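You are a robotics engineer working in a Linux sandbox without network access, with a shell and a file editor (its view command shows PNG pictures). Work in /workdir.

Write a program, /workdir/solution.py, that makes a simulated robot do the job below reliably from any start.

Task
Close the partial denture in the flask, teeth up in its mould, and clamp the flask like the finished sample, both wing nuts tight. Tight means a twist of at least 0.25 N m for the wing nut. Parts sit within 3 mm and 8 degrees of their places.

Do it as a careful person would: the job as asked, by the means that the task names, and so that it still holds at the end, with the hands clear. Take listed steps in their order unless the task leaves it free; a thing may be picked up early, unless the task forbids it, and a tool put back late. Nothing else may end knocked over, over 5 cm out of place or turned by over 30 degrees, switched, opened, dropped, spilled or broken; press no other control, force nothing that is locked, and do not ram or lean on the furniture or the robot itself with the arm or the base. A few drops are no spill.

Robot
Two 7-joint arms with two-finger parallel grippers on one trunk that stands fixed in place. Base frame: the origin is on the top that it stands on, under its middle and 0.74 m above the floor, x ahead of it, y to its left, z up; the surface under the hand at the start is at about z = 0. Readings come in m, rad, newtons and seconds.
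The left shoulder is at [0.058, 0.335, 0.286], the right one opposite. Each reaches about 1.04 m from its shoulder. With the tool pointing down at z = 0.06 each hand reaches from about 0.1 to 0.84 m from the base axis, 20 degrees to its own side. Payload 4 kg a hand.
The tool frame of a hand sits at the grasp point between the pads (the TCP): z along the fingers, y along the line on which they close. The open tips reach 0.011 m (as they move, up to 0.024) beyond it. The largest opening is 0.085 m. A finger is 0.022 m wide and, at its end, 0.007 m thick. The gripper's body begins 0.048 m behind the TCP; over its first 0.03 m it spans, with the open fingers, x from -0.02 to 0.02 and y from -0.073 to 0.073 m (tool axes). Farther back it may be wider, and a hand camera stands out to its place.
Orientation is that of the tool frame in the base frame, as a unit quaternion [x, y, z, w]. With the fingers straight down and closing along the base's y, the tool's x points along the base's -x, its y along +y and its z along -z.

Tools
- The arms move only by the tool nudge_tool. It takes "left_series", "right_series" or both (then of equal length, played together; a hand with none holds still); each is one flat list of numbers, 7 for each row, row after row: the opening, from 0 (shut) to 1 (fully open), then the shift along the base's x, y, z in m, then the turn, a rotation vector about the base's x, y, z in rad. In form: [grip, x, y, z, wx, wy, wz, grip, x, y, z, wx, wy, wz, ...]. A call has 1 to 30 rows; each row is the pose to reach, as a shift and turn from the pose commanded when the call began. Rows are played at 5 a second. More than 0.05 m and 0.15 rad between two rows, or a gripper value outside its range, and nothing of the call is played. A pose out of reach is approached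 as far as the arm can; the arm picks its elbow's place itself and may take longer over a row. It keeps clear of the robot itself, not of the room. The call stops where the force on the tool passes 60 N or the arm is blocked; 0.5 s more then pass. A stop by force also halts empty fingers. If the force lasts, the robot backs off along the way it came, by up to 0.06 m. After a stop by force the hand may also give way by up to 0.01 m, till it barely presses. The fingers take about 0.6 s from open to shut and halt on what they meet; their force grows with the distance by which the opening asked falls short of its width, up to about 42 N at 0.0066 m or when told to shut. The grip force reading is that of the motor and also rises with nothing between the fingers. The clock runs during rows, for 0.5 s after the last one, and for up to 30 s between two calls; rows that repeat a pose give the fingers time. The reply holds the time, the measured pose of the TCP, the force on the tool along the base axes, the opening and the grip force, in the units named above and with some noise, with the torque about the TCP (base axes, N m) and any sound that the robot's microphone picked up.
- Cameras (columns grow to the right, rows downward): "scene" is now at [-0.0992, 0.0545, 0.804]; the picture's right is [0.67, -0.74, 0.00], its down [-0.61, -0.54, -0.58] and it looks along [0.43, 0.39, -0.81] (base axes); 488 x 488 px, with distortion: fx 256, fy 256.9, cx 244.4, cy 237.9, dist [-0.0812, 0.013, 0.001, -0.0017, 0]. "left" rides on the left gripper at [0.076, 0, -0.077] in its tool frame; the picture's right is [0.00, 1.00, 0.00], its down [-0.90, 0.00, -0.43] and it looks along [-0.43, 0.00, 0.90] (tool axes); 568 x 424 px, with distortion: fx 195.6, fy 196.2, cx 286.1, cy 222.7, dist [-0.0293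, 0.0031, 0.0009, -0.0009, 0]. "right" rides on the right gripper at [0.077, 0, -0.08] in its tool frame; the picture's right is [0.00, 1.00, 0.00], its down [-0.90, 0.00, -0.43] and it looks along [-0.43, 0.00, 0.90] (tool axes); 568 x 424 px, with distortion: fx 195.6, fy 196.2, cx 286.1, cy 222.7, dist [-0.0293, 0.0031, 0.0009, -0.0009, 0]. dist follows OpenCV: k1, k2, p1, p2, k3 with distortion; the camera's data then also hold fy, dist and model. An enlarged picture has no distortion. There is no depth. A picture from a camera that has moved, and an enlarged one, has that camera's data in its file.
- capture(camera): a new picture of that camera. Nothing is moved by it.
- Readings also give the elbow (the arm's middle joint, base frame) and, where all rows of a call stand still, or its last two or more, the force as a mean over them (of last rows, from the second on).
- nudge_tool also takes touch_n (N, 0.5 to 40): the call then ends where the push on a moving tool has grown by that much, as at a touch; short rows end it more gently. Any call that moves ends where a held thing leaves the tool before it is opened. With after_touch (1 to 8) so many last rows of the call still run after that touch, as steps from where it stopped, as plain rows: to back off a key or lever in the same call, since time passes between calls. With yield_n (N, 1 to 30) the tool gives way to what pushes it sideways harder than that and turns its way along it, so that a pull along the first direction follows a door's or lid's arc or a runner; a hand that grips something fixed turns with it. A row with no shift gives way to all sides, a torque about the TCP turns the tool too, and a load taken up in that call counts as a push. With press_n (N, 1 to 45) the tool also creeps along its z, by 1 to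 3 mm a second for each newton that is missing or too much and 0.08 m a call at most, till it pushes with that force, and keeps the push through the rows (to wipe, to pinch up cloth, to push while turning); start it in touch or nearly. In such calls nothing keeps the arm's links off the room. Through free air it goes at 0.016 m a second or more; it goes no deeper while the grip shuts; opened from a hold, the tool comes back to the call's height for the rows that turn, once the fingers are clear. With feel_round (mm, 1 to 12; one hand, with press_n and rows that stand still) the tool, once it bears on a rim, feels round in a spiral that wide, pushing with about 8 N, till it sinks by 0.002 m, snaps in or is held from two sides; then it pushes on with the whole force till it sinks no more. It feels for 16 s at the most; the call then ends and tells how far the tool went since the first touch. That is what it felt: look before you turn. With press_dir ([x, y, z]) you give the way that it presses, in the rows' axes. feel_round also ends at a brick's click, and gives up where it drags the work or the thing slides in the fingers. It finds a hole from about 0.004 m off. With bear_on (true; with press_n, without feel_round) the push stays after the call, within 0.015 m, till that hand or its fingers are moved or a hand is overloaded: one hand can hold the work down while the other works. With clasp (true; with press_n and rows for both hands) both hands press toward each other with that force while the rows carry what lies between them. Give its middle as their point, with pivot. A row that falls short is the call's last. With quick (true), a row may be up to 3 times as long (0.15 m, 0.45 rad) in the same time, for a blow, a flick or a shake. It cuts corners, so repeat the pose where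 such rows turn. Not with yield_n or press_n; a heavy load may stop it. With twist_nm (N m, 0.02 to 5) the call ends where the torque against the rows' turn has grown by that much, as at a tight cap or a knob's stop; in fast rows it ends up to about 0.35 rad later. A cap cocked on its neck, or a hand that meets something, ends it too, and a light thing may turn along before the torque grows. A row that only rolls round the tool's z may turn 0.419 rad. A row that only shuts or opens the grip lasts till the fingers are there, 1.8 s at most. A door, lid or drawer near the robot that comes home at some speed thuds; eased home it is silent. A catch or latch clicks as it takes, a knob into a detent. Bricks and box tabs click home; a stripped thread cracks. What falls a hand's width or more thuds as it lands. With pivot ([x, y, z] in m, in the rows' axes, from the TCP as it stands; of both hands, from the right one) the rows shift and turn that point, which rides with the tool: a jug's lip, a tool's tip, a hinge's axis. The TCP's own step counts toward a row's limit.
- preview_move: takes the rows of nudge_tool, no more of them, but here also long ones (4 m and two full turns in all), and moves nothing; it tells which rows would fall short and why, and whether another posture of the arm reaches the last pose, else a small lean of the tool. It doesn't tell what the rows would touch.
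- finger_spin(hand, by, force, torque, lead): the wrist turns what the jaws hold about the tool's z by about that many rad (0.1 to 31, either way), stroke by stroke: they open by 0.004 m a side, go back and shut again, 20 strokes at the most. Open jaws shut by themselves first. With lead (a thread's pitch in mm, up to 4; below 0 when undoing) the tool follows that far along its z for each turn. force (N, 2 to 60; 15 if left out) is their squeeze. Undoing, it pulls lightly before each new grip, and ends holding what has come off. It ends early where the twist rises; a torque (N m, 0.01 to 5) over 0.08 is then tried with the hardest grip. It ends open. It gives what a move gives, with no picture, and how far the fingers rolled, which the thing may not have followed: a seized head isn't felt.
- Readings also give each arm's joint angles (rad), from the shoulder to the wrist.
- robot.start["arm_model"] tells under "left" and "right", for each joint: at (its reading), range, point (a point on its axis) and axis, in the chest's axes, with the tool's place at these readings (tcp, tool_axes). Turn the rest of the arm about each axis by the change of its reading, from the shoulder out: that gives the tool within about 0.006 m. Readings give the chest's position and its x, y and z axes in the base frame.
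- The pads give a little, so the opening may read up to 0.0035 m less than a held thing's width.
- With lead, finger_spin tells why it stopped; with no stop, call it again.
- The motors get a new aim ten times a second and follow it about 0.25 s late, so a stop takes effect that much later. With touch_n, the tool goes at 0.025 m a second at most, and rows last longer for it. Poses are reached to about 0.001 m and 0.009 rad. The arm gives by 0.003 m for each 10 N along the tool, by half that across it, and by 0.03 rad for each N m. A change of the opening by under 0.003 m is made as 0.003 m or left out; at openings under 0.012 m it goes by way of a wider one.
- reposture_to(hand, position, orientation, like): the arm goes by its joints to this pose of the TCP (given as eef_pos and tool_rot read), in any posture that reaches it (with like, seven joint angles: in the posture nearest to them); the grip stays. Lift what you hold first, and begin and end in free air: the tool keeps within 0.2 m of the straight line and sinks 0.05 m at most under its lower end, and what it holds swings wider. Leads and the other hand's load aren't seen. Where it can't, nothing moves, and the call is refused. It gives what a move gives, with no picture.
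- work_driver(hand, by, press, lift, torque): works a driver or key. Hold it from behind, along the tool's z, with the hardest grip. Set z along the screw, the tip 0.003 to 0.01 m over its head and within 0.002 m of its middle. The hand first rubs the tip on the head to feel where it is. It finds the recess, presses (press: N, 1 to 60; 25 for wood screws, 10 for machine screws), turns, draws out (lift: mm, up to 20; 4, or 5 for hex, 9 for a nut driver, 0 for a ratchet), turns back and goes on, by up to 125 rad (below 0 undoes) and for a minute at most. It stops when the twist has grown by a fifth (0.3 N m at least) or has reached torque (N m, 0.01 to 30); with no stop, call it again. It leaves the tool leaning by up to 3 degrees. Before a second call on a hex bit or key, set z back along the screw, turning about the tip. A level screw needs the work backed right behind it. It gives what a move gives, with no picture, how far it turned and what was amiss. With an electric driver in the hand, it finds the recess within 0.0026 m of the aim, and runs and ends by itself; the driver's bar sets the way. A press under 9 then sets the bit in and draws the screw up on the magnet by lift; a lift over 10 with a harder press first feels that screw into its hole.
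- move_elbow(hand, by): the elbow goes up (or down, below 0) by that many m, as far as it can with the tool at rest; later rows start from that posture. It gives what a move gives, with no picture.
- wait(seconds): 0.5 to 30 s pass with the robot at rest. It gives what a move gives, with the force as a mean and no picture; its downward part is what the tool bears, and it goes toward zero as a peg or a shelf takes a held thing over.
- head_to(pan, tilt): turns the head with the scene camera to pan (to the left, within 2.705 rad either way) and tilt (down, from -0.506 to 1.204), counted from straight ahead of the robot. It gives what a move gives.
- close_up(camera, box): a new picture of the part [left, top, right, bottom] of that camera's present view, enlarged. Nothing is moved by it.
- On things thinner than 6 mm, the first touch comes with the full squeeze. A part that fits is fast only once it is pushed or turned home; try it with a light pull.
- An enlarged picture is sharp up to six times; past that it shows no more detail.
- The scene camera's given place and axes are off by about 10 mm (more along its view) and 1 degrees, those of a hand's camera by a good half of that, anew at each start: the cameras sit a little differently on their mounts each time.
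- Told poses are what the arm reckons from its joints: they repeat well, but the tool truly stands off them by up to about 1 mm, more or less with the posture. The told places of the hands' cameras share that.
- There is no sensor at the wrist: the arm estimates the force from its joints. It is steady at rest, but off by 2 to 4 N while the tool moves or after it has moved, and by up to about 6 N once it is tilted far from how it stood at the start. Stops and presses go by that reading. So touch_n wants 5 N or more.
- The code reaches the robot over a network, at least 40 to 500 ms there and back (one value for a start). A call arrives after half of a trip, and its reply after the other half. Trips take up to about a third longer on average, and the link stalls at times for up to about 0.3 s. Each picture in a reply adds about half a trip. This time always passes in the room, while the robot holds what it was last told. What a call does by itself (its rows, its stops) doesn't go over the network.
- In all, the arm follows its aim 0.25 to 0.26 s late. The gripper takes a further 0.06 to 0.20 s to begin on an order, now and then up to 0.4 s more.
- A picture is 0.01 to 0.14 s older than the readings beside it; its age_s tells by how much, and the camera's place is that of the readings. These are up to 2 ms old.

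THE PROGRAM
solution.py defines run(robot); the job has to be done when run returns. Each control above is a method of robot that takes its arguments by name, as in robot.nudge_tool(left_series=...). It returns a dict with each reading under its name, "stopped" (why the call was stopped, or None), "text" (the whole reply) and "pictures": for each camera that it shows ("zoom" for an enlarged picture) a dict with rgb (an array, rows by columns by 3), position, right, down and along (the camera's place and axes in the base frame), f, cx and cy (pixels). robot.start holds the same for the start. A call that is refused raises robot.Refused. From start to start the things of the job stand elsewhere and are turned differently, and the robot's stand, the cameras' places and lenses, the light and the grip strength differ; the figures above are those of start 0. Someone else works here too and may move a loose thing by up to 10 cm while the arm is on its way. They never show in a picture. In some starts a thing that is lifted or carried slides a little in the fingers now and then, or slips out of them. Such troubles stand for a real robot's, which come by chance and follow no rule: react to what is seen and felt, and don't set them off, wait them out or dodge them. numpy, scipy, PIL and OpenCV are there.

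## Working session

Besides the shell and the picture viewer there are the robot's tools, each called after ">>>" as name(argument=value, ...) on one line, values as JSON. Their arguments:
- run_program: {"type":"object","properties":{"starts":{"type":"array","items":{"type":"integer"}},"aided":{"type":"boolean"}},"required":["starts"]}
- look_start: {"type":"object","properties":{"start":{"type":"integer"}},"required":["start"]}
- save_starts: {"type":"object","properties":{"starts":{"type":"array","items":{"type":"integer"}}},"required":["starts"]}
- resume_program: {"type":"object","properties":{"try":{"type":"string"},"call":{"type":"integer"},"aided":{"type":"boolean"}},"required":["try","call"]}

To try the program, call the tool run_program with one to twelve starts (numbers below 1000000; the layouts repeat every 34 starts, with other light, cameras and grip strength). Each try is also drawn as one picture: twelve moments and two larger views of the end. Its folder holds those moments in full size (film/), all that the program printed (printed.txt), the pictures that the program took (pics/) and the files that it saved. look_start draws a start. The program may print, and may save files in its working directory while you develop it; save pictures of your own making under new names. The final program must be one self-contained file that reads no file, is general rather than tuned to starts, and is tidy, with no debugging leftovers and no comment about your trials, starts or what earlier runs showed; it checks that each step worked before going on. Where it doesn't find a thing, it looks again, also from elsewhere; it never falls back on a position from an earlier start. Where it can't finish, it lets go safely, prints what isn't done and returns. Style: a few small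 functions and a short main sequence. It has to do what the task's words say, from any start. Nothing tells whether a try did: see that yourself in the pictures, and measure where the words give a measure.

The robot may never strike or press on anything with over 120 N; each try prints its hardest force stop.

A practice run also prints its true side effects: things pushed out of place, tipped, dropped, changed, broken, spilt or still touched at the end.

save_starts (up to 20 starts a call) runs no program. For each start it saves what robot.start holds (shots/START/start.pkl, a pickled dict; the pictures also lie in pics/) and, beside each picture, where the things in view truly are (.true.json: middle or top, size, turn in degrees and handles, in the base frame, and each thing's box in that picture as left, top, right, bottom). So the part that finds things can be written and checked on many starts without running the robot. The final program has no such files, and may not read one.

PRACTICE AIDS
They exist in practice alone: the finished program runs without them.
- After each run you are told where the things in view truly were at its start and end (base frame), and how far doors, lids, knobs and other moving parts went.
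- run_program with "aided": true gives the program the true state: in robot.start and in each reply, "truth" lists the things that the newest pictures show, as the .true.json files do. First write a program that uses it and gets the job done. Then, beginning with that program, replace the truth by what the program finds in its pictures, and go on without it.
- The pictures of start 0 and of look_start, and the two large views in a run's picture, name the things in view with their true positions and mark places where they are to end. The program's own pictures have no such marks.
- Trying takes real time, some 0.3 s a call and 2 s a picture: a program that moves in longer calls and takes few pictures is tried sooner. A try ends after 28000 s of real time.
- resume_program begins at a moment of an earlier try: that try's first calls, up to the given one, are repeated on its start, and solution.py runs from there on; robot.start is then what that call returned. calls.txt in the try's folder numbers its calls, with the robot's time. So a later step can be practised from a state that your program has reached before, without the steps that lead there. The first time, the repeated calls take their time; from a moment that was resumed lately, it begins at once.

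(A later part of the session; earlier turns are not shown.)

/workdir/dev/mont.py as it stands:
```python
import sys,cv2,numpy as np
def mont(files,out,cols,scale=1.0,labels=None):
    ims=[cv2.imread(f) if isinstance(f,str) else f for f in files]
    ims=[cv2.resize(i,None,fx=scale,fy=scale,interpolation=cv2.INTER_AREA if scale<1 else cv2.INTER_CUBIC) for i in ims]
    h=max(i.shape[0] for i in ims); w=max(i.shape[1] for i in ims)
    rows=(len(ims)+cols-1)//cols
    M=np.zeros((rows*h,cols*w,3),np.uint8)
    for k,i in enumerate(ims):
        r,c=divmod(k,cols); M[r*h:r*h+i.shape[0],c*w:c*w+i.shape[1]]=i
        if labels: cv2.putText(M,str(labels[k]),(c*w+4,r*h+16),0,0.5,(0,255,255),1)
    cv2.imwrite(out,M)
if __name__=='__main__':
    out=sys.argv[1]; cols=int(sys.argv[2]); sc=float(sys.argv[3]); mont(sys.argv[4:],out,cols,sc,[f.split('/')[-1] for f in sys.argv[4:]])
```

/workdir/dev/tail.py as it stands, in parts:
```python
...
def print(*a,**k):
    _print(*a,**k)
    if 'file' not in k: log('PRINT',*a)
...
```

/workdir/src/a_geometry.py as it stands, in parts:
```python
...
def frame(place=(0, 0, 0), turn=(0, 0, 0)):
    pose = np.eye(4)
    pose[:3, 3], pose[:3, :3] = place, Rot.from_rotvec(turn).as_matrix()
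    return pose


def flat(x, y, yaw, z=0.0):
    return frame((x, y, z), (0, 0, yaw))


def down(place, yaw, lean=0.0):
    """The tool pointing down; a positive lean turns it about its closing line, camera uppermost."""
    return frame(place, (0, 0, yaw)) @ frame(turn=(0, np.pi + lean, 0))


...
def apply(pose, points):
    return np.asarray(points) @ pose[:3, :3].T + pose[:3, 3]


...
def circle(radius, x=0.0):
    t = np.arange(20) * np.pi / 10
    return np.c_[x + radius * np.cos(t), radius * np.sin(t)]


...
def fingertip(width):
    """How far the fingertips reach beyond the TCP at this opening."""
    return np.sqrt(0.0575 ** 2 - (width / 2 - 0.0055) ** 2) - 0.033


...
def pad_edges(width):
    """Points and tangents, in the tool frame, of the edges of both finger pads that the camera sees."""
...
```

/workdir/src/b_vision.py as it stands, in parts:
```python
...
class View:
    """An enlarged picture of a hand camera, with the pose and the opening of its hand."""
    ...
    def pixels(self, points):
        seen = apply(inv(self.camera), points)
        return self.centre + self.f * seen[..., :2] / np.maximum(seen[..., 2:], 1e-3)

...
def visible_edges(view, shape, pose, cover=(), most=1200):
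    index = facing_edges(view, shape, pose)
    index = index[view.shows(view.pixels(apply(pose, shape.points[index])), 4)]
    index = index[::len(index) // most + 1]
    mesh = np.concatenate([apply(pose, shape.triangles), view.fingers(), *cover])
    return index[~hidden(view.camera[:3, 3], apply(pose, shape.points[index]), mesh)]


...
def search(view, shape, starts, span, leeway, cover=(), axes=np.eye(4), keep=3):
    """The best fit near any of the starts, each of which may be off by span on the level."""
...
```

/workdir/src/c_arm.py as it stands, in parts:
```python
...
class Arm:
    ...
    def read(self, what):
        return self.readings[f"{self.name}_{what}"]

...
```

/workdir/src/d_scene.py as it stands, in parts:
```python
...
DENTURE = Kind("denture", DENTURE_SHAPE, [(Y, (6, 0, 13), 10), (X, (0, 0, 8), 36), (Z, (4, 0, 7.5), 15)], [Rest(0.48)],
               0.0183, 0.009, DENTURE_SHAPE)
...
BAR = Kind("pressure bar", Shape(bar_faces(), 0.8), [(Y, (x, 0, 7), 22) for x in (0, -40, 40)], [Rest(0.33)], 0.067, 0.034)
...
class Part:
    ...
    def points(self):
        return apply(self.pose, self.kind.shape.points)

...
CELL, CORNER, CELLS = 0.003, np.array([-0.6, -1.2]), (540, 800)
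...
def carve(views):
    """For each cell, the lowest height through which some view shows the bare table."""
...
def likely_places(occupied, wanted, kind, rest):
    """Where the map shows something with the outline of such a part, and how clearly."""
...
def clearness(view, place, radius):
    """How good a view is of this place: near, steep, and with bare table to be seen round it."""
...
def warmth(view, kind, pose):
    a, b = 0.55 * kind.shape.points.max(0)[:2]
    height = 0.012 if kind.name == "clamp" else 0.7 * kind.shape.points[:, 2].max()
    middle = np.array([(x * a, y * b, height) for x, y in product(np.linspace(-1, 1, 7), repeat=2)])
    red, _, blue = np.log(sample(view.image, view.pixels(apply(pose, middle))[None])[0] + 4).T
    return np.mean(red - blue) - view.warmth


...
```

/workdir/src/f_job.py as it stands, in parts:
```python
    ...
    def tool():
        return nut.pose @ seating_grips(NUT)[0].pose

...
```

View /tmp/m.png

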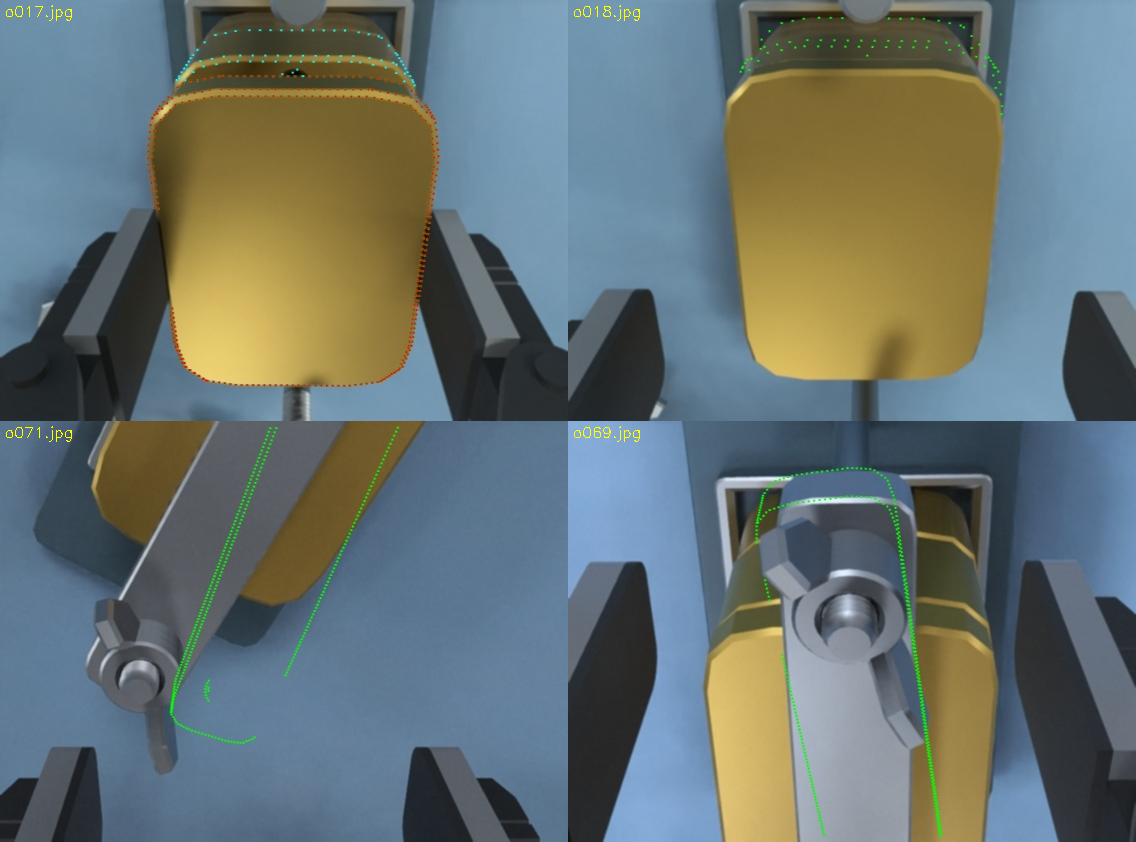

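```bash
cd /workdir && for s in 27 33; do echo == $s; grep -n -A32 -E "MOVE denture .* seat" runs/034_start$s/log.txt | grep -v preview | cut -c1-170 | head -48; done
```

```text
== 27
71- 286.7   at left [232.2 88.6 87.2 | -100.0 0.0 -179.8] [ 28.  26. -35. 131.  30.  31.  14.] elbow 0.67
72- 286.7   o008 denture 0.74 [230.8 84.5 0.1 | 80.2 -0.0 0.0] err [-0.2 -0.5 -0.2] yaw 0 tilt 0
73- 286.7      lead denture 0.83 err [-0.2 -0.5 -0.2] yaw 0 tilt 0
74- 297.2   picked w 0.0092
75- 302.0   at left [226.8 -112.6 145.0 | -20.6 -0.2 -180.0] [ 63.  32. -10.  95.   7.  53. -55.] elbow 0.64
76- 302.0   o009 denture 0.48 [233.4 -115.4 112.2 | 158.7 0.1 0.1] err [ 1.4 -0.4 -0.1] yaw -0 tilt 1
77- 302.0   o009 denture 0.58 [230.6 -114.3 109.8 | 159.5 -1.7 0.2] err [-1.2  0.7 -2.5] yaw 1 tilt 1
78- 302.0   o009 ask half 0.80 [232.0 -113.7 12.0 | 159.5 0.0 -0.0] err [ 1.   0.3 -0. ] yaw -0 tilt 0
79- 311.3   o010 denture 0.62 [231.8 -114.3 38.9 | 159.2 0.2 -0.0] err [-1.2  0.7 -2.4] yaw 0 tilt 2
80- 311.3   o010 denture 0.67 [233.9 -115.3 40.8 | 158.9 5.8 0.2] err [ 0.2  0.  -0.6] yaw -0 tilt 2
81- 311.3   o010 ask half 0.83 [231.7 -114.2 12.1 | 159.6 0.0 -0.0] err [ 0.7 -0.2  0.1] yaw -0 tilt 0
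82- 317.2   sank 8.3 of 11.8 True [-0.9, 0.6, 1.9]
83- 320.3   o011 ask half 0.83 [231.8 -114.0 12.1 | 159.6 0.0 -0.0] err [ 0.8 -0.   0.1] yaw -0 tilt 0
84- 320.3   o011 denture 0.73 [234.0 -115.0 32.0 | 159.2 5.3 -0.1] err [ 0.3  0.2 -0.4] yaw 0 tilt 7
85- 320.3      lead denture 1.21 err [ 0.3  0.2 -0.4] yaw 0 tilt 7
86- 320.3 PRINT Trouble: the denture does not sit right
87- 329.6   at left [252.1 -79.5 209.8 | 63.2 -0.1 179.8] [  73.   25.   11.   94.   -5.   62. -123.] elbow 0.67
88- 336.7   at left [270.4 -131.7 209.7 | -24.7 0.2 -179.7] [ 59.  32. -10.  81.   6.  67. -45.] elbow 0.64
89- 342.1   at left [218.6 -152.3 210.2 | -112.6 -0.2 179.7] [ 53.  35. -32.  81.  19.  69.  26.] elbow 0.63
90- 350.0     reply move_elbow ['left hand out of reach, approached as far as the arm can: row 1']
91- 350.0   at left [196.1 -101.2 210.4 | 159.9 0.3 -179.8] [ 60.  26. -18.  94.   9.  62. 120.] elbow 0.67
92- 350.0 ANY1 denture 4 1351 0.76 [235.1 -113.0 31.3 | 159.8 9.1 -11.5] err [ 0.4  1.  -1.3] yaw 1 tilt 7 (real 597s)
93- 350.0 STATE 202
94- 350.0 PRINT Trouble: no way was found to move the denture
95- 383.5 STATE 204
96- 383.5 PRINT Trouble: no way was found to move the denture
97- 387.1 STATE 206
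98- 387.1 PRINT Trouble: no way was found to move the denture
99- 387.1 STATE 206
100- 387.1 PRINT Trouble: no way was found to move the denture
101- 387.1 STATE 206
102- 387.1 PRINT Trouble: no way was found to move the denture
== 33
55- 249.1   at left [314.7 639.2 87.1 | 12.7 0.0 179.9] [-66.  33. -22. 112.  19.  39.  20.] elbow 0.64
56- 249.1   o006 denture 0.68 [309.6 638.3 -0.0 | 11.2 -0.0 -0.0] err [-1.4  0.3 -0.3] yaw 0 tilt 0
57- 249.1      lead denture 0.38 err [-1.4  0.3 -0.3] yaw 0 tilt 0
58- 259.6   picked w 0.0096
59- 265.1   at left [482.5 325.7 144.5 | 111.6 -0.1 -179.8] [   6.   27.    8.  105.   -5.   49. -107.] elbow 0.66
60- 265.1   o007 denture 0.53 [482.2 321.1 112.0 | 111.3 -0.2 0.6] err [-1.7 -0.9  0.7] yaw -1 tilt 0
61- 265.1   o007 denture 0.52 [483.3 320.0 109.5 | 112.9 -0.5 0.4] err [-0.6 -2.  -1.8] yaw 1 tilt 0
62- 265.1   o007 ask half 0.71 [482.4 320.4 12.1 | 112.1 0.0 -0.0] err [-1.6  0.4  0.1] yaw 0 tilt 0
63- 272.8   o008 denture 0.55 [482.9 319.5 39.1 | 111.2 0.2 0.1] err [-1.1 -2.5 -2.2] yaw 0 tilt 0
64- 272.8   o008 denture 0.52 [483.3 318.3 38.5 | 110.3 3.2 0.2] err [-0.8 -3.3 -2.8] yaw -1 tilt 0
65- 272.8   o008 ask half 0.71 [482.8 320.1 12.0 | 112.1 -0.0 0.0] err [-1.2  0.   0. ] yaw 0 tilt 0
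66- 278.5   sank 9.1 of 13.1 True [0.6, 0.0, 2.5]
67- 281.7   o009 ask half 0.75 [482.7 320.2 11.7 | 112.1 -0.1 0.0] err [-1.3  0.2 -0.3] yaw 0 tilt 0
68- 281.7   o009 denture 0.69 [481.4 323.7 32.2 | 111.4 -6.0 0.3] err [-1.2 -1.  -0.1] yaw 0 tilt 7
69- 281.7      lead denture 0.76 err [-1.2 -1.  -0.1] yaw 0 tilt 7
70- 281.7 PRINT Trouble: the denture does not sit right
71- 289.0   at left [455.1 354.8 210.7 | 130.8 -0.1 -180.0] [   9.   18.   16.  104.   -6.   58. -121.] elbow 0.69
72- 296.2   at left [511.4 350.6 209.8 | 43.1 0.4 -180.0] [ -5.  25.  -2.  93.   1.  62. -41.] elbow 0.67
73- 301.7   at left [510.0 295.4 210.0 | -44.6 -0.3 -179.9] [-13.  27. -25.  93.  12.  62.  29.] elbow 0.66
74- 307.3   at left [454.2 294.3 210.0 | -132.8 0.2 179.6] [-30.  26. -50. 103.  23.  62. 105.] elbow 0.67
75- 307.3 ANY2 denture 4 1509 0.69 [484.9 323.8 44.6 | 109.9 -8.1 -167.3] err [-0.1  0.2 -2.9] yaw -1 tilt 7 (real 593s)
76- 307.3 STATE 167
77- 307.3 PRINT Trouble: no way was found to move the denture
78- 340.8 STATE 169
79- 340.8 PRINT Trouble: no way was found to move the denture
80- 345.3 STATE 171
81- 345.3 PRINT Trouble: no way was found to move the denture
82- 345.3 STATE 171
83- 345.3 PRINT Trouble: no way was found to move the denture
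84- 345.3 STATE 171
85- 345.3 PRINT Trouble: no way was found to move the denture
86- 345.3 STATE 171
```

```bash
cd /workdir && for s in 43 54 31; do echo == $s; grep -n -E "PRINT|LOST|MOVE|ANY|IDENT|WORKER|MISSING" runs/034_start$s/log.txt | cut -c1-190 | head -26; done
```

```text
== 43
14:  74.4 IDENT 48 views
24:  74.4 WORKER right
26:  74.4 MOVE lower flask half right seat w56 r0.34 tw42 lean-0 -> r0.37 tw11 [422.2 -397.3 12.0 | 0.5 0.0 0.0] (real 213s, previews 13)
31: 119.0 LOST
33: 119.0 PRINT Trouble: the lower flask half slipped out of the fingers
38: 141.7 ANY1 lower flask half 4 628 1.04 [235.7 -24.2 -2.4 | 103.5 0.4 0.7] err [-0.2 -0.1 -2.4] yaw -1 tilt 0 (real 307s)
40: 141.7 MOVE lower flask half right seat w56 r0.35 tw43 lean-0 -> r0.37 tw11 [422.2 -397.3 12.0 | 0.5 0.0 0.0] (real 326s, previews 20)
57: 205.7 MOVE denture right seat w10 r0.45 tw68 lean-0 -> r0.38 tw-169 [424.0 -397.8 30.3 | 0.5 0.0 0.0] (real 379s, previews 24)
74: 239.9 MOVE flask ring right relay w78 r0.32 tw-17 lean-20 -> r0.47 tw15 [384.2 -508.3 0.0 | 80.0 0.0 0.0] (real 432s, previews 28)
81: 265.5 MOVE flask ring right seat w56 r0.37 tw-71 lean-0 -> r0.37 tw11 [422.6 -396.3 34.0 | -179.5 0.0 0.0] (real 462s, previews 32)
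96: 299.5 MOVE flask lid right seat w56 r0.29 tw-63 lean-0 -> r0.37 tw10 [424.2 -397.2 52.0 | -0.1 0.0 0.0] (real 514s, previews 36)
100: 315.4 LOST
102: 315.4 PRINT Trouble: the flask lid slipped out of the fingers
107: 338.3 ANY2 flask lid 4 1166 0.96 [348.1 -272.1 -2.5 | 136.5 0.7 1.3] err [ 0.1 -0.9 -3. ] yaw -0 tilt 0 (real 636s)
109: 338.3 MOVE flask lid right relay w56 r0.30 tw-56 lean1 -> r0.30 tw5 [349.4 -250.9 0.0 | -160.0 0.0 0.0] (real 659s, previews 44)
116: 393.8 MOVE flask lid right seat w56 r0.30 tw5 lean-0 -> r0.37 tw10 [424.2 -397.2 52.0 | 179.9 0.0 0.0] (real 686s, previews 48)
132: 429.9 MOVE pressure bar left relay w22 r0.48 tw17 lean-0 -> r0.45 tw8 [230.4 -83.1 0.0 | 120.0 0.0 0.0] (real 731s, previews 53)
140: 464.9 MOVE pressure bar right seat w22 r0.30 tw65 lean-0 -> r0.37 tw10 [423.4 -397.5 67.0 | -0.1 0.0 0.0] (real 765s, previews 58)
144: 485.5 LOST
146: 485.5 PRINT Trouble: the pressure bar slipped out of the fingers
151: 507.8 ANY3 pressure bar 4 938 1.19 [296.1 -123.8 -3.2 | 93.1 -0.1 3.7] err [-0.6 -0.7 -3. ] yaw 180 tilt 0 (real 834s)
153: 507.8 PRINT Trouble: no way was found to move the pressure bar
155: 539.4 PRINT Trouble: no way was found to move the pressure bar
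157: 542.1 PRINT Trouble: no way was found to move the pressure bar
159: 542.1 PRINT Trouble: no way was found to move the pressure bar
161: 542.1 PRINT Trouble: no way was found to move the pressure bar
== 54
15: 101.2 IDENT 54 views
25: 101.2 WORKER left
28: 140.6 MOVE clamp left relay w8 r0.51 tw100 lean-20 -> r0.47 tw-93 [289.7 -164.2 0.0 | -80.0 0.0 0.0] (real 313s, previews 15)
32: 155.9 PRINT Trouble: the clamp is not where it was
36: 184.1 IDENT 12 views
53: 200.2 MOVE clamp left relay w8 r0.50 tw-85 lean30 -> r0.47 tw93 [289.7 -164.2 0.0 | -80.0 0.0 0.0] (real 389s, previews 36)
57: 236.8 LOST
59: 236.8 PRINT Trouble: the clamp slipped out of the fingers
65: 274.7 IDENT 24 views
66: 274.7     clamp MISSING
74: 348.7 IDENT 54 views
75: 348.7     clamp MISSING
90: 472.8 IDENT 126 views
91: 472.8     clamp MISSING
92: 472.8 PRINT Trouble: not found: clamp
99: 530.3 IDENT 24 views
100: 530.3     clamp MISSING
108: 604.6 IDENT 54 views
109: 604.6     clamp MISSING
124: 725.2 IDENT 126 views
125: 725.2     clamp MISSING
126: 725.2 PRINT Trouble: not found: clamp
133: 779.4 IDENT 24 views
134: 779.4     clamp MISSING
142: 854.2 IDENT 54 views
143: 854.2     clamp MISSING
== 31
14:  98.5 IDENT 48 views
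20:  98.5     pressure bar MISSING
34: 221.1 IDENT 96 views
35: 221.1     pressure bar MISSING
50: 348.1 IDENT 168 views
51: 348.1     pressure bar MISSING
52: 348.1 PRINT Trouble: not found: pressure bar
63: 436.2 IDENT 48 views
64: 436.2     pressure bar MISSING
75: 535.0 IDENT 96 views
76: 535.0     pressure bar MISSING
91: 659.8 IDENT 168 views
92: 659.8     pressure bar MISSING
93: 659.8 PRINT Trouble: not found: pressure bar
104: 745.9 IDENT 48 views
105: 745.9     pressure bar MISSING
116: 847.0 IDENT 96 views
117: 847.0     pressure bar MISSING
132: 976.5 IDENT 168 views
133: 976.5     pressure bar MISSING
134: 976.5 PRINT Trouble: not found: pressure bar
135: 976.5 PRINT Stopped, as not found: pressure bar. Not done: the lower flask half is not in its place; the denture is not in its place; the flask ring is not in its place; the flask lid i
```

```bash
cd /workdir && ls runs/034_start33/ | head -50; ls runs/034_start33/pics | wc -l; python dev/mont.py /tmp/m.png 3 1 runs/034_start27/o009.jpg runs/034_start27/o010.jpg runs/034_start27/o011.jpg runs/034_start33/o007.jpg runs/034_start33/o008.jpg runs/034_start33/o009.jpg
```

```text
any1.jpg
any1.pkl
any2.jpg
any2.pkl
calls.txt
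carve1.png
film
film.png
log.txt
map.pkl
o001.jpg
o002.jpg
o003.jpg
o004.jpg
o005.jpg
o006.jpg
o007.jpg
o008.jpg
o009.jpg
pics
printed.txt
solution.py
start.pkl
state102.pkl
state128.pkl
state167.pkl
state169.pkl
state171.pkl
state77.pkl
views1.pkl
132
```

View /tmp/m.png

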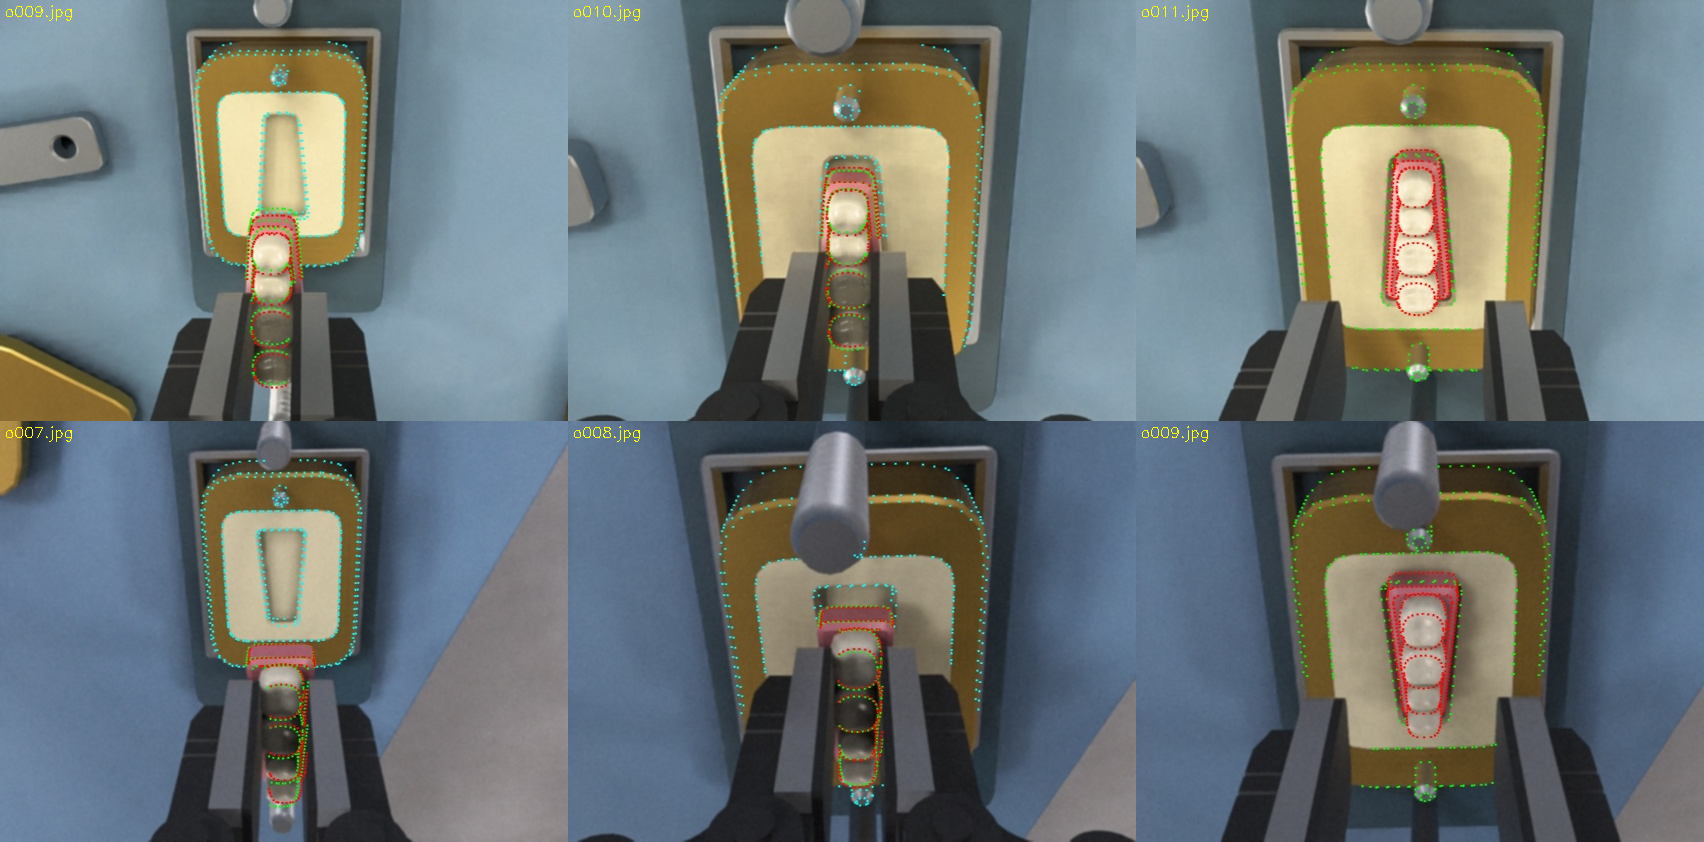

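```bash
cd /workdir && grep -h MOUNT runs/034_start*/log.txt | cut -c1-100; ls runs/034_start33/pics | tail -24 | tr '\n' ' '; cat runs/034_start33/pics/$(ls runs/034_start33/pics | grep json | tail -6 | head -1); tail -32 runs/034_start33/calls.txt | cut -c1-100 | head -5; ls dev; cat build.sh
```

```text
  26.6 MOUNT left 0.87 [ 7.8 -0.8 -2.   1.7 -7.9  6.6]
  44.8 MOUNT right 0.88 [-4.8  3.9  4.3 -5.5  2.  -0.2]
  24.9 MOUNT left 0.78 [-1.3  4.6 -4.3 -1.6  3.3 -2.5]
  56.2 MOUNT right 0.86 [-7.   0.8  7.   8.   4.9  0.5]
  29.1 MOUNT left 0.81 [-9.1  1.3  8.7  1.7 14.5  1.5]
  81.8 MOUNT right 0.86 [ 7.2 -4.7 -9.9 -7.9 -1.8 -0.5]
  22.1 MOUNT left 0.85 [-0.1 -5.1  0.5 -1.3 -2.4 -3. ]
  43.0 MOUNT right 0.8 [  2.9   4.7  -2.9 -15.9   4.7  -2.1]
  29.2 MOUNT left 0.84 [-0.7  6.4 -1.4  0.7  2.9  1.6]
  66.8 MOUNT right 0.86 [ -3.3  -1.3  14.4 -16.1  -4.6  -7.5]
  25.6 MOUNT left 0.83 [ 2.5 -2.9 -3.5  2.7 -6.5 -8.7]
  55.2 MOUNT right 0.9 [-2.3 -5.6  8.6 -0.1  3.3  1.5]
  28.1 MOUNT left 0.85 [ 6.2  0.9 -3.4  0.9 -2.9  8.7]
  90.4 MOUNT right 0.84 [ 6.1 -7.8 -6.8 -9.3 -6.7  5.9]
  30.1 MOUNT left 0.86 [-0.4  0.7  4.8 -3.9  6.2  2.2]
  95.7 MOUNT right 0.72 [ 2.4 -3.7  1.6 -9.3  2.8 -4.9]
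  24.6 MOUNT left 0.79 [ 3.7  3.4  2.5 -1.3 10.6  1.1]
  48.6 MOUNT right 0.89 [ 5.   0.3 -9.7 -0.9  8.1  0.7]
  26.6 MOUNT left 0.79 [ 1.4  1.1 14.1 12.9  1.2 -1.9]
  64.4 MOUNT right 0.92 [-0.7 -3.6  0.   1.7  1.9 -3.2]
  28.6 MOUNT left 0.89 [ 1.2 -0.4  3.6  1.1  0.8 -7.9]
  96.0 MOUNT right 0.77 [-2.6 -1.  -3.4  6.4  4.3 -9.4]
  25.0 MOUNT left 0.76 [-3.8 -2.5  6.2 -1.7 12.4 -8.4]
  47.6 MOUNT right 0.86 [ 4.9  2.3 -1.4  2.5  2.7 -3. ]
128_zoom.json 128_zoom.png 138_zoom.json 138_zoom.png 144_zoom.json 144_zoom.png 151_zoom.json 151_zoom.png 157_zoom.json 157_zoom.png 167_zoom.json 167_zoom.png 171_zoom.json 171_zoom.png 178_zoom.json 178_zoom.png 184_zoom.json 184_zoom.png 188_zoom.json 188_zoom.png 191_zoom.json 191_zoom.png 194_zoom.json 194_zoom.png {"position": [0.4536, 0.3987, 0.1539], "right": [0.937, 0.3495, 0.0014], "down": [0.3139, -0.8435, 0.4357], "along": [0.1535, -0.4078, -0.9001], "f": 623.5, "cx": 294.7, "cy": 124.3, "age_s": 0.024}144 271.4 s nudge_tool
145 272.8 s nudge_tool
146 273.2 s close_up
147 275.2 s nudge_tool
148 276.5 s nudge_tool
__pycache__
cal0.npy
cal0.py
cal1.npy
collect.py
ed.py
fit1.pkl
fit1.py
fit2.py
geo.py
layouts.py
layouts.txt
lib0.py
m.png
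m1.png
m2.png
m3.png
map.py
map0.pkl
map1.pkl
map2.pkl
mech.py
mont.py
o1.py
o1.txt
o2.txt
pad.py
pad2.py
pk.py
shapes.py
solve_mount.py
sv.py
t1.py
t10.py
t11.py
t12.py
t13.py
t14.py
t15.py
t16.py
t17.py
t18.py
t19.py
t2.py
t20.py
t3.py
t4.py
t5.py
t6.py
t7.py
t8.py
t9.py
tail.py
truth.py
vis.py
x_drop.py
x_hand.py
x_rep.py
#!/bin/sh
cd /workdir; cat src/[a-z]_*.py > solution.py
if [ "$1" != final ]; then cat dev/tail.py $2 >> solution.py; fi
python -c "import ast;ast.parse(open('/workdir/solution.py').read())" && wc -l solution.py
```

```bash
cd /workdir && cat dev/t19.py | head -30; cat > dev/t21.py <<'E'
import sys,json,gzip,pickle,glob
exec(open('/workdir/src/a_geometry.py').read()+open('/workdir/src/b_vision.py').read()+open('/workdir/src/c_arm.py').read()+open('/workdir/src/d_scene.py').read())
def load(run,pic,name,width,state):
    st=pickle.load(open(f'{run}/start.pkl','rb')); root,memo,rd,_=pickle.load(gzip.open(f'{run}/state{state}.pkl'))
    me=[v[1]['mount_error'] for v in memo.values() if v[0]=='Arm' and v[1]['name']==name][0]
    def cam(p): return frame(p['position'],Rot.from_matrix(np.c_[p['right'],p['down'],p['along']]).as_rotvec())
    t0=frame(st[name+'_eef_pos'],Rot.from_quat(st[name+'_tool_rot']).as_rotvec()); mount=inv(t0)@cam(st['pictures'][name])
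    p=json.load(open(f'{run}/pics/{pic}_zoom.json')); p['rgb']=cv2.imread(f'{run}/pics/{pic}_zoom.png')[:,:,::-1]
    class A: pass
    a=A(); a.pose=cam(p)@inv(mount); a.width=width; a.mount_error=me
    return View(a,p)
if __name__=='__main__':
    ims=[]
    for pic in (151,157):
        v=load('runs/034_start33',pic,'left',0.0096,128)
        im=cv2.resize(v.rgb[:,:,::-1],None,fx=2,fy=2,interpolation=cv2.INTER_CUBIC)
        for q in v.pixels(apply(v.tool,pad_edges(v.width)[0])): cv2.circle(im,tuple(np.round((2*q+.5)*8).astype(int)),8,(0,255,0),-1,cv2.LINE_AA,3)
        g=v.tool@inv(down((0.006,0,0.013),np.pi)@frame((0,0,0.005-fingertip(0.01))))
        for q in v.pixels(apply(g,DENTURE.shape.points[visible_edges(v,DENTURE.shape,g)])): cv2.circle(im,tuple(np.round((2*q+.5)*8).astype(int)),6,(0,0,255),-1,cv2.LINE_AA,3)
        ims.append(im[250:,300:850])
    cv2.imwrite('/tmp/m.png',np.hstack(ims))
E
python dev/t21.py; sed -n 50,60p runs/034_start33/log.txt | cut -c1-200
```

```text
# offline close search on saved views, true and with the true place masked: t19.py runs/.../anyN.pkl ...
exec(open('/workdir/dev/t9.py').read().split('def load')[0])
KINDS={k.name:k for k in (LOWER,DENTURE,RING,LID,BAR,NUT,SAMPLE,stack(0))}
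def load_any(f):
    name,places,known,truth,D=pickle.load(open(f,'rb')); vs=[]
    for d in D:
        v=object.__new__(View); v.arm=A; v.tool,v.width,v.f,v.centre=d['tool'],d['width'],d['f'],d['centre']; v.mount=inv(v.tool)@d['camera']
        v.rgb=cv2.imdecode(d['im'],1); v.size=np.array(v.rgb.shape[1::-1]); vs.append(v)
    return KINDS[name],places,[Part(KINDS[n],pose=p) for n,p in known],truth,vs
if __name__=='__main__':
  for f in sys.argv[1:]:
    kind,places,known,truth,vs=load_any(f); sh=kind.shape; c=[t for t in truth if kind.name in t['name']]; out=f[5:]+' '+kind.name[-7:]
    tr=min(c,key=lambda t:norm(places.mean(0)-t['centre'][:2])) if c else dict(centre=(9,9,9),tilt=-1)
    for P in (places,places[norm(places-tr['centre'][:2],axis=1)>.07]):
        if not len(P): continue
        r=find_anyhow(vs,sh,P,known); cover=[k.mesh for k in known]
        fs=[fit(v,sh,r.pose,(.002,)*3+(.03,)*3,cover).score for v in vs]
        out+=f" | {r.score:.2f} fit {np.mean(fs):.2f} min {min(fs):.2f} d {norm(apply(r.pose,(sh.points.min(0)+sh.points.max(0))/2)-tr['centre'])*1e3:.0f}"
    print(out,flush=True)
 242.1   o005 clamp 0.63 [483.1 320.4 -0.4 | -67.9 -0.3 -0.0] err [-1.   0.6 -0.4] yaw 180 tilt 0
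 242.1   o005 ask half 0.77 [483.7 320.8 12.0 | 112.0 0.1 -0.1] err [-0.4  0.8 -0. ] yaw 0 tilt 0
 242.1      lead sk half 0.79 err [-0.4  0.8 -0. ] yaw 0 tilt 0
 242.1 STATE 128
 242.1 MOVE denture left seat w10 r0.40 tw-38 lean-0 -> r0.42 tw113 [483.7 320.8 30.3 | 112.0 0.0 0.0] (real 430s, previews 24)
 249.1   at left [314.7 639.2 87.1 | 12.7 0.0 179.9] [-66.  33. -22. 112.  19.  39.  20.] elbow 0.64
 249.1   o006 denture 0.68 [309.6 638.3 -0.0 | 11.2 -0.0 -0.0] err [-1.4  0.3 -0.3] yaw 0 tilt 0
 249.1      lead denture 0.38 err [-1.4  0.3 -0.3] yaw 0 tilt 0
 259.6   picked w 0.0096
 265.1   at left [482.5 325.7 144.5 | 111.6 -0.1 -179.8] [   6.   27.    8.  105.   -5.   49. -107.] elbow 0.66
 265.1   o007 denture 0.53 [482.2 321.1 112.0 | 111.3 -0.2 0.6] err [-1.7 -0.9  0.7] yaw -1 tilt 0
```

View /tmp/m.png

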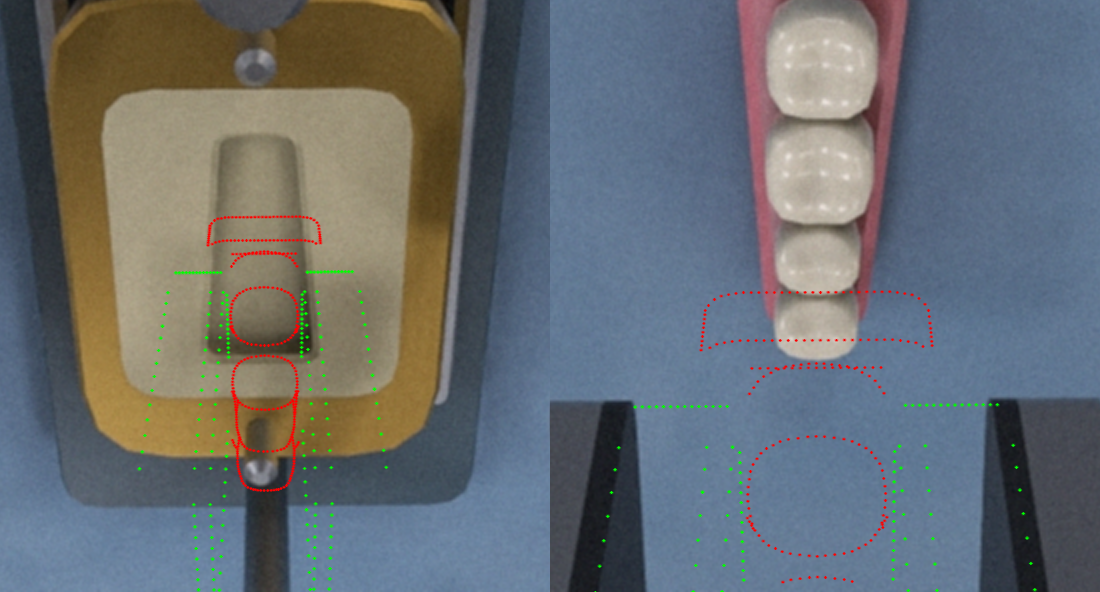

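```bash
cd /workdir && sed -i 's/(151,157)/(167,171)/' dev/t21.py && python dev/t21.py
```

```text
(no output)
```

View /tmp/m.png

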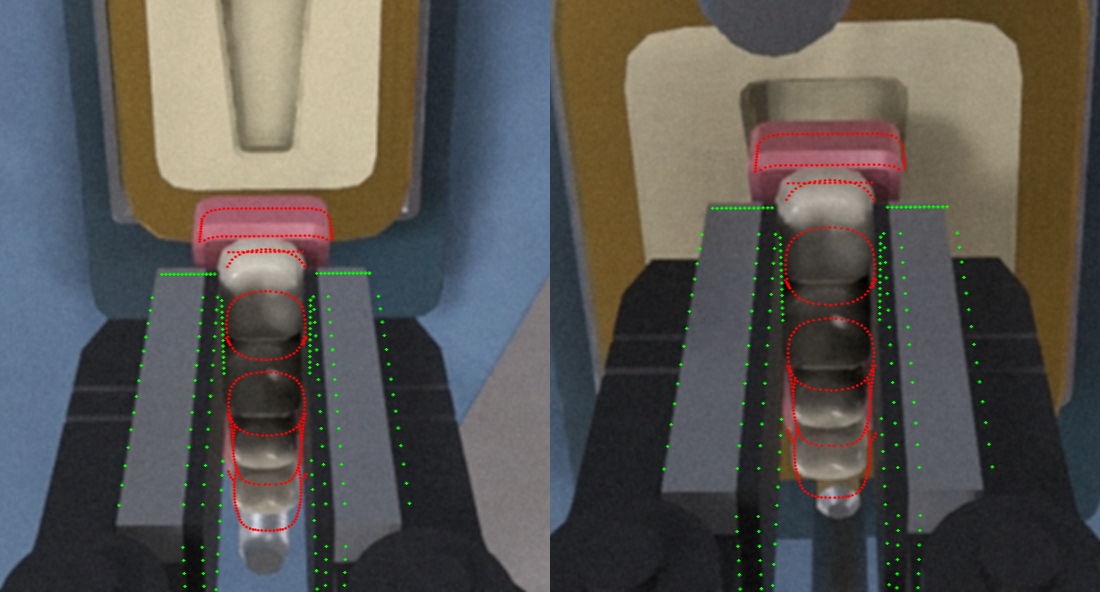

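```bash
cd /workdir && cat dev/t9.py; python - <<'E'
import cv2,numpy as np
a=cv2.imread('runs/034_start31/carve3.png'); print(a.shape)
b=cv2.imread('runs/034_start31/pics/000_scene.png')
a=cv2.resize(a[120:400,100:500],None,fx=2,fy=2,interpolation=cv2.INTER_NEAREST)
cv2.imwrite('/tmp/m.png',np.hstack([a,cv2.resize(b,(560,560))]) if b is not None else a)
E
ls runs/034_start31/film runs/034_start54/film
```

```text
# offline identify on saved views: t9.py runs/028_start3/views1.pkl ...
import pickle,glob,sys,re,time
sys.path.insert(0,'/workdir/dev'); from truth import layouts
exec(''.join(open(f).read() for f in sorted(glob.glob('/workdir/src/[a-d]_*.py'))))
np.set_printoptions(precision=1,suppress=True,linewidth=200)
class A: mount_error=np.zeros(6)
class B(A): pass
def load(f):
    vs=[]; D=pickle.load(open(f,'rb'))
    split=next((i for i,d in enumerate(D) if abs(norm(d['tool'][:2,3]-(.06,.33))-.35)>.01),len(D))
    for d in D:
        v=object.__new__(View); v.arm=A if d.get("arm",None)=="left" or ("arm" not in d and len(vs)<split) else B; v.tool,v.width,v.f,v.centre=d['tool'],d['width'],d['f'],d['centre']; v.mount=inv(v.tool)@d['camera']
        v.rgb=cv2.imdecode(d['im'],1); v.size=np.array(v.rgb.shape[1::-1]); vs.append(v)
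    return vs
def fresh(): return [Part(k) for k in (stack(0),LOWER,DENTURE,RING,LID,BAR,NUT,NUT,SAMPLE)]
if __name__=='__main__':
  _ex=examine
  for f in sys.argv[1:]:
    k=int(re.search(r'start(\d+)',f)[1])%34; T=layouts()[k]; views=load(f); H=carve(views); parts=fresh(); t0=time.time(); rec=[]
    def examine(views,kind,rest,place):
        r=_ex(views,kind,rest,place); rec.append((kind,rest,place,r)); return r
    identify(views,H,parts,[]); out=[]
    for p in parts:
        c=[t for t in T if p.kind.name in t['name']]
        if p.seen:
            P=apply(p.pose,(p.kind.shape.points.min(0)+p.kind.shape.points.max(0))/2); e=min([norm(P[:2]-t['centre'][:2]) for t in c] or [0])
            sc=max(r.score for kk,_,_,r in rec if kk is p.kind and norm(r.pose[:2,3]-p.pose[:2,3])<.002)
            out.append(f'{p.kind.name[-4:]} {e*1e3:.0f}/{sc:.2f}')
        else:
            out.append(f'{p.kind.name[-4:]} MISSING '+str([(round(norm(pl[:2,3]-t['centre'][:2])*1e3),round(float(r.score),2)) for t in c for kk,rest,pl,r in rec if kk is p.kind and norm(pl[:2,3]-t['centre'][:2])<.025]))
    print(f[5:],len(views),f'{time.time()-t0:.0f}s',' | '.join(out),flush=True)
(540, 800, 3)
runs/034_start31/film:
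00_0s.png
01_44s.png
02_76s.png
03_143s.png
04_178s.png
05_249s.png
06_316s.png
07_436s.png
08_544s.png
09_746s.png
10_876s.png
11_1000s.png

runs/034_start54/film:
00_0s.png
01_58s.png
02_101s.png
03_198s.png
04_277s.png
05_435s.png
06_597s.png
07_858s.png
08_1005s.png
09_1237s.png
10_1451s.png
11_1751s.png
```

View /tmp/m.png

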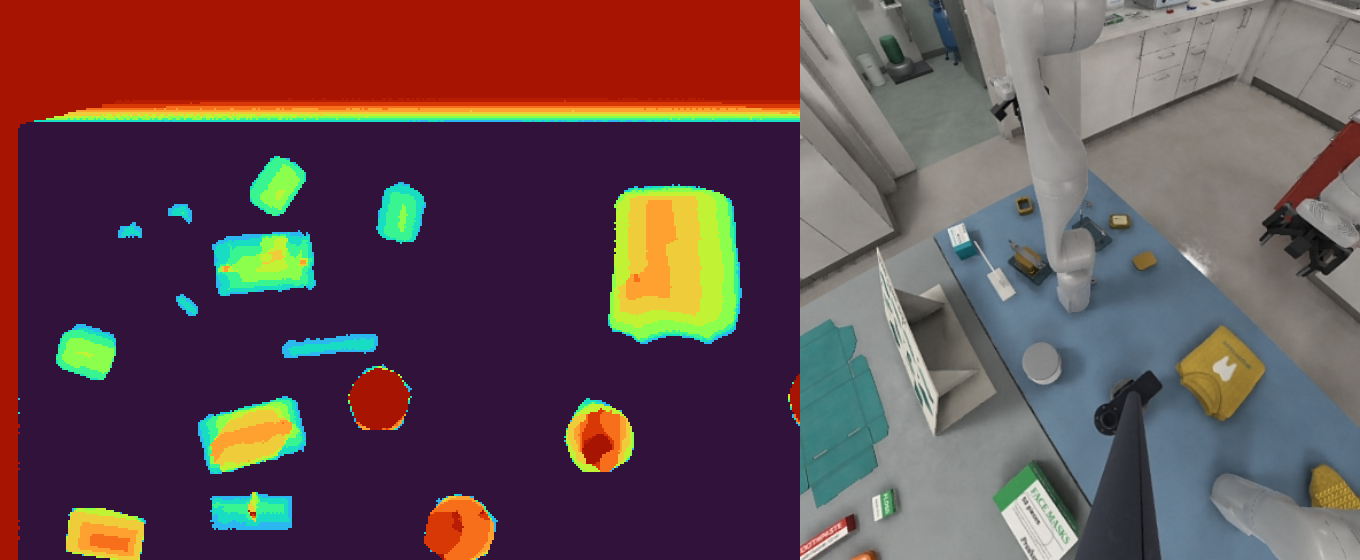

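```bash
cd /workdir && python dev/t9.py runs/034_start31/views1.pkl runs/034_start31/views3.pkl; cat > /tmp/a.py <<'E'
exec(open('/workdir/dev/t9.py').read().split("if __name__")[0])
views=load('runs/034_start31/views3.pkl'); H=carve(views); occ=(H>0).astype(np.float32)
ims=[]
for place,o in likely_places(occ,np.ones(CELLS,bool),BAR,BAR.rests[0]):
    if norm(place[:2,3]-(.138,.403))<.02:
        print(place[:2,3],o); kind=BAR; rest=BAR.rests[0]
        radius = norm(kind.shape.points[:, :2], axis=1).max()
        clear = np.array([clearness(view, place[:3, 3], radius + 0.008) for view in views])
        for i in np.argsort(-clear)[:6]:
            v=views[i]; starts = [place @ flat(0, 0, turn + flip) @ rest.pose for turn in np.radians((-8,0,8)) for flip in (0, np.pi)]
            f=search(v, kind.shape, starts, 0.007, (0.01, 0.01, 0.0001, 0.0005, 0.0005, 0.2), keep=2)
            print(i,round(clear[i],2),round(f.score,2),round(warmth(v,kind,f.pose),2))
            im=v.rgb[:,:,::-1].copy()
            for q in v.pixels(apply(f.pose,kind.shape.points[visible_edges(v,kind.shape,f.pose)][::4])): cv2.circle(im,tuple(np.round(q).astype(int)),1,(0,255,0),-1)
            ims.append(im)
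cv2.imwrite('/tmp/m.png',np.vstack([np.hstack(ims[:3]),np.hstack(ims[3:6])])[::1])
E
python /tmp/a.py
```

```text
034_start31/views1.pkl 48 21s lamp 1/0.64 | half 2/0.71 | ture 1/0.63 | ring 1/0.59 |  lid 2/0.71 |  bar MISSING [(2, 0.38), (23, 0.32)] |  nut 2/0.53 |  nut 1/0.51 | mple 1/0.47
034_start31/views3.pkl 168 21s lamp 1/0.64 | half 2/0.73 | ture 1/0.63 | ring 2/0.64 |  lid 3/0.69 |  bar MISSING [(3, 0.37), (23, 0.3)] |  nut 2/0.53 |  nut 2/0.56 | mple 1/0.46
[0.1 0.4] 0.85799
18 1.41 0.37 0.3
13 1.23 0.37 0.33
7 1.18 0.38 0.36
24 0.97 0.37 0.32
15 0.84 0.36 0.33
64 0.78 0.39 0.33
```

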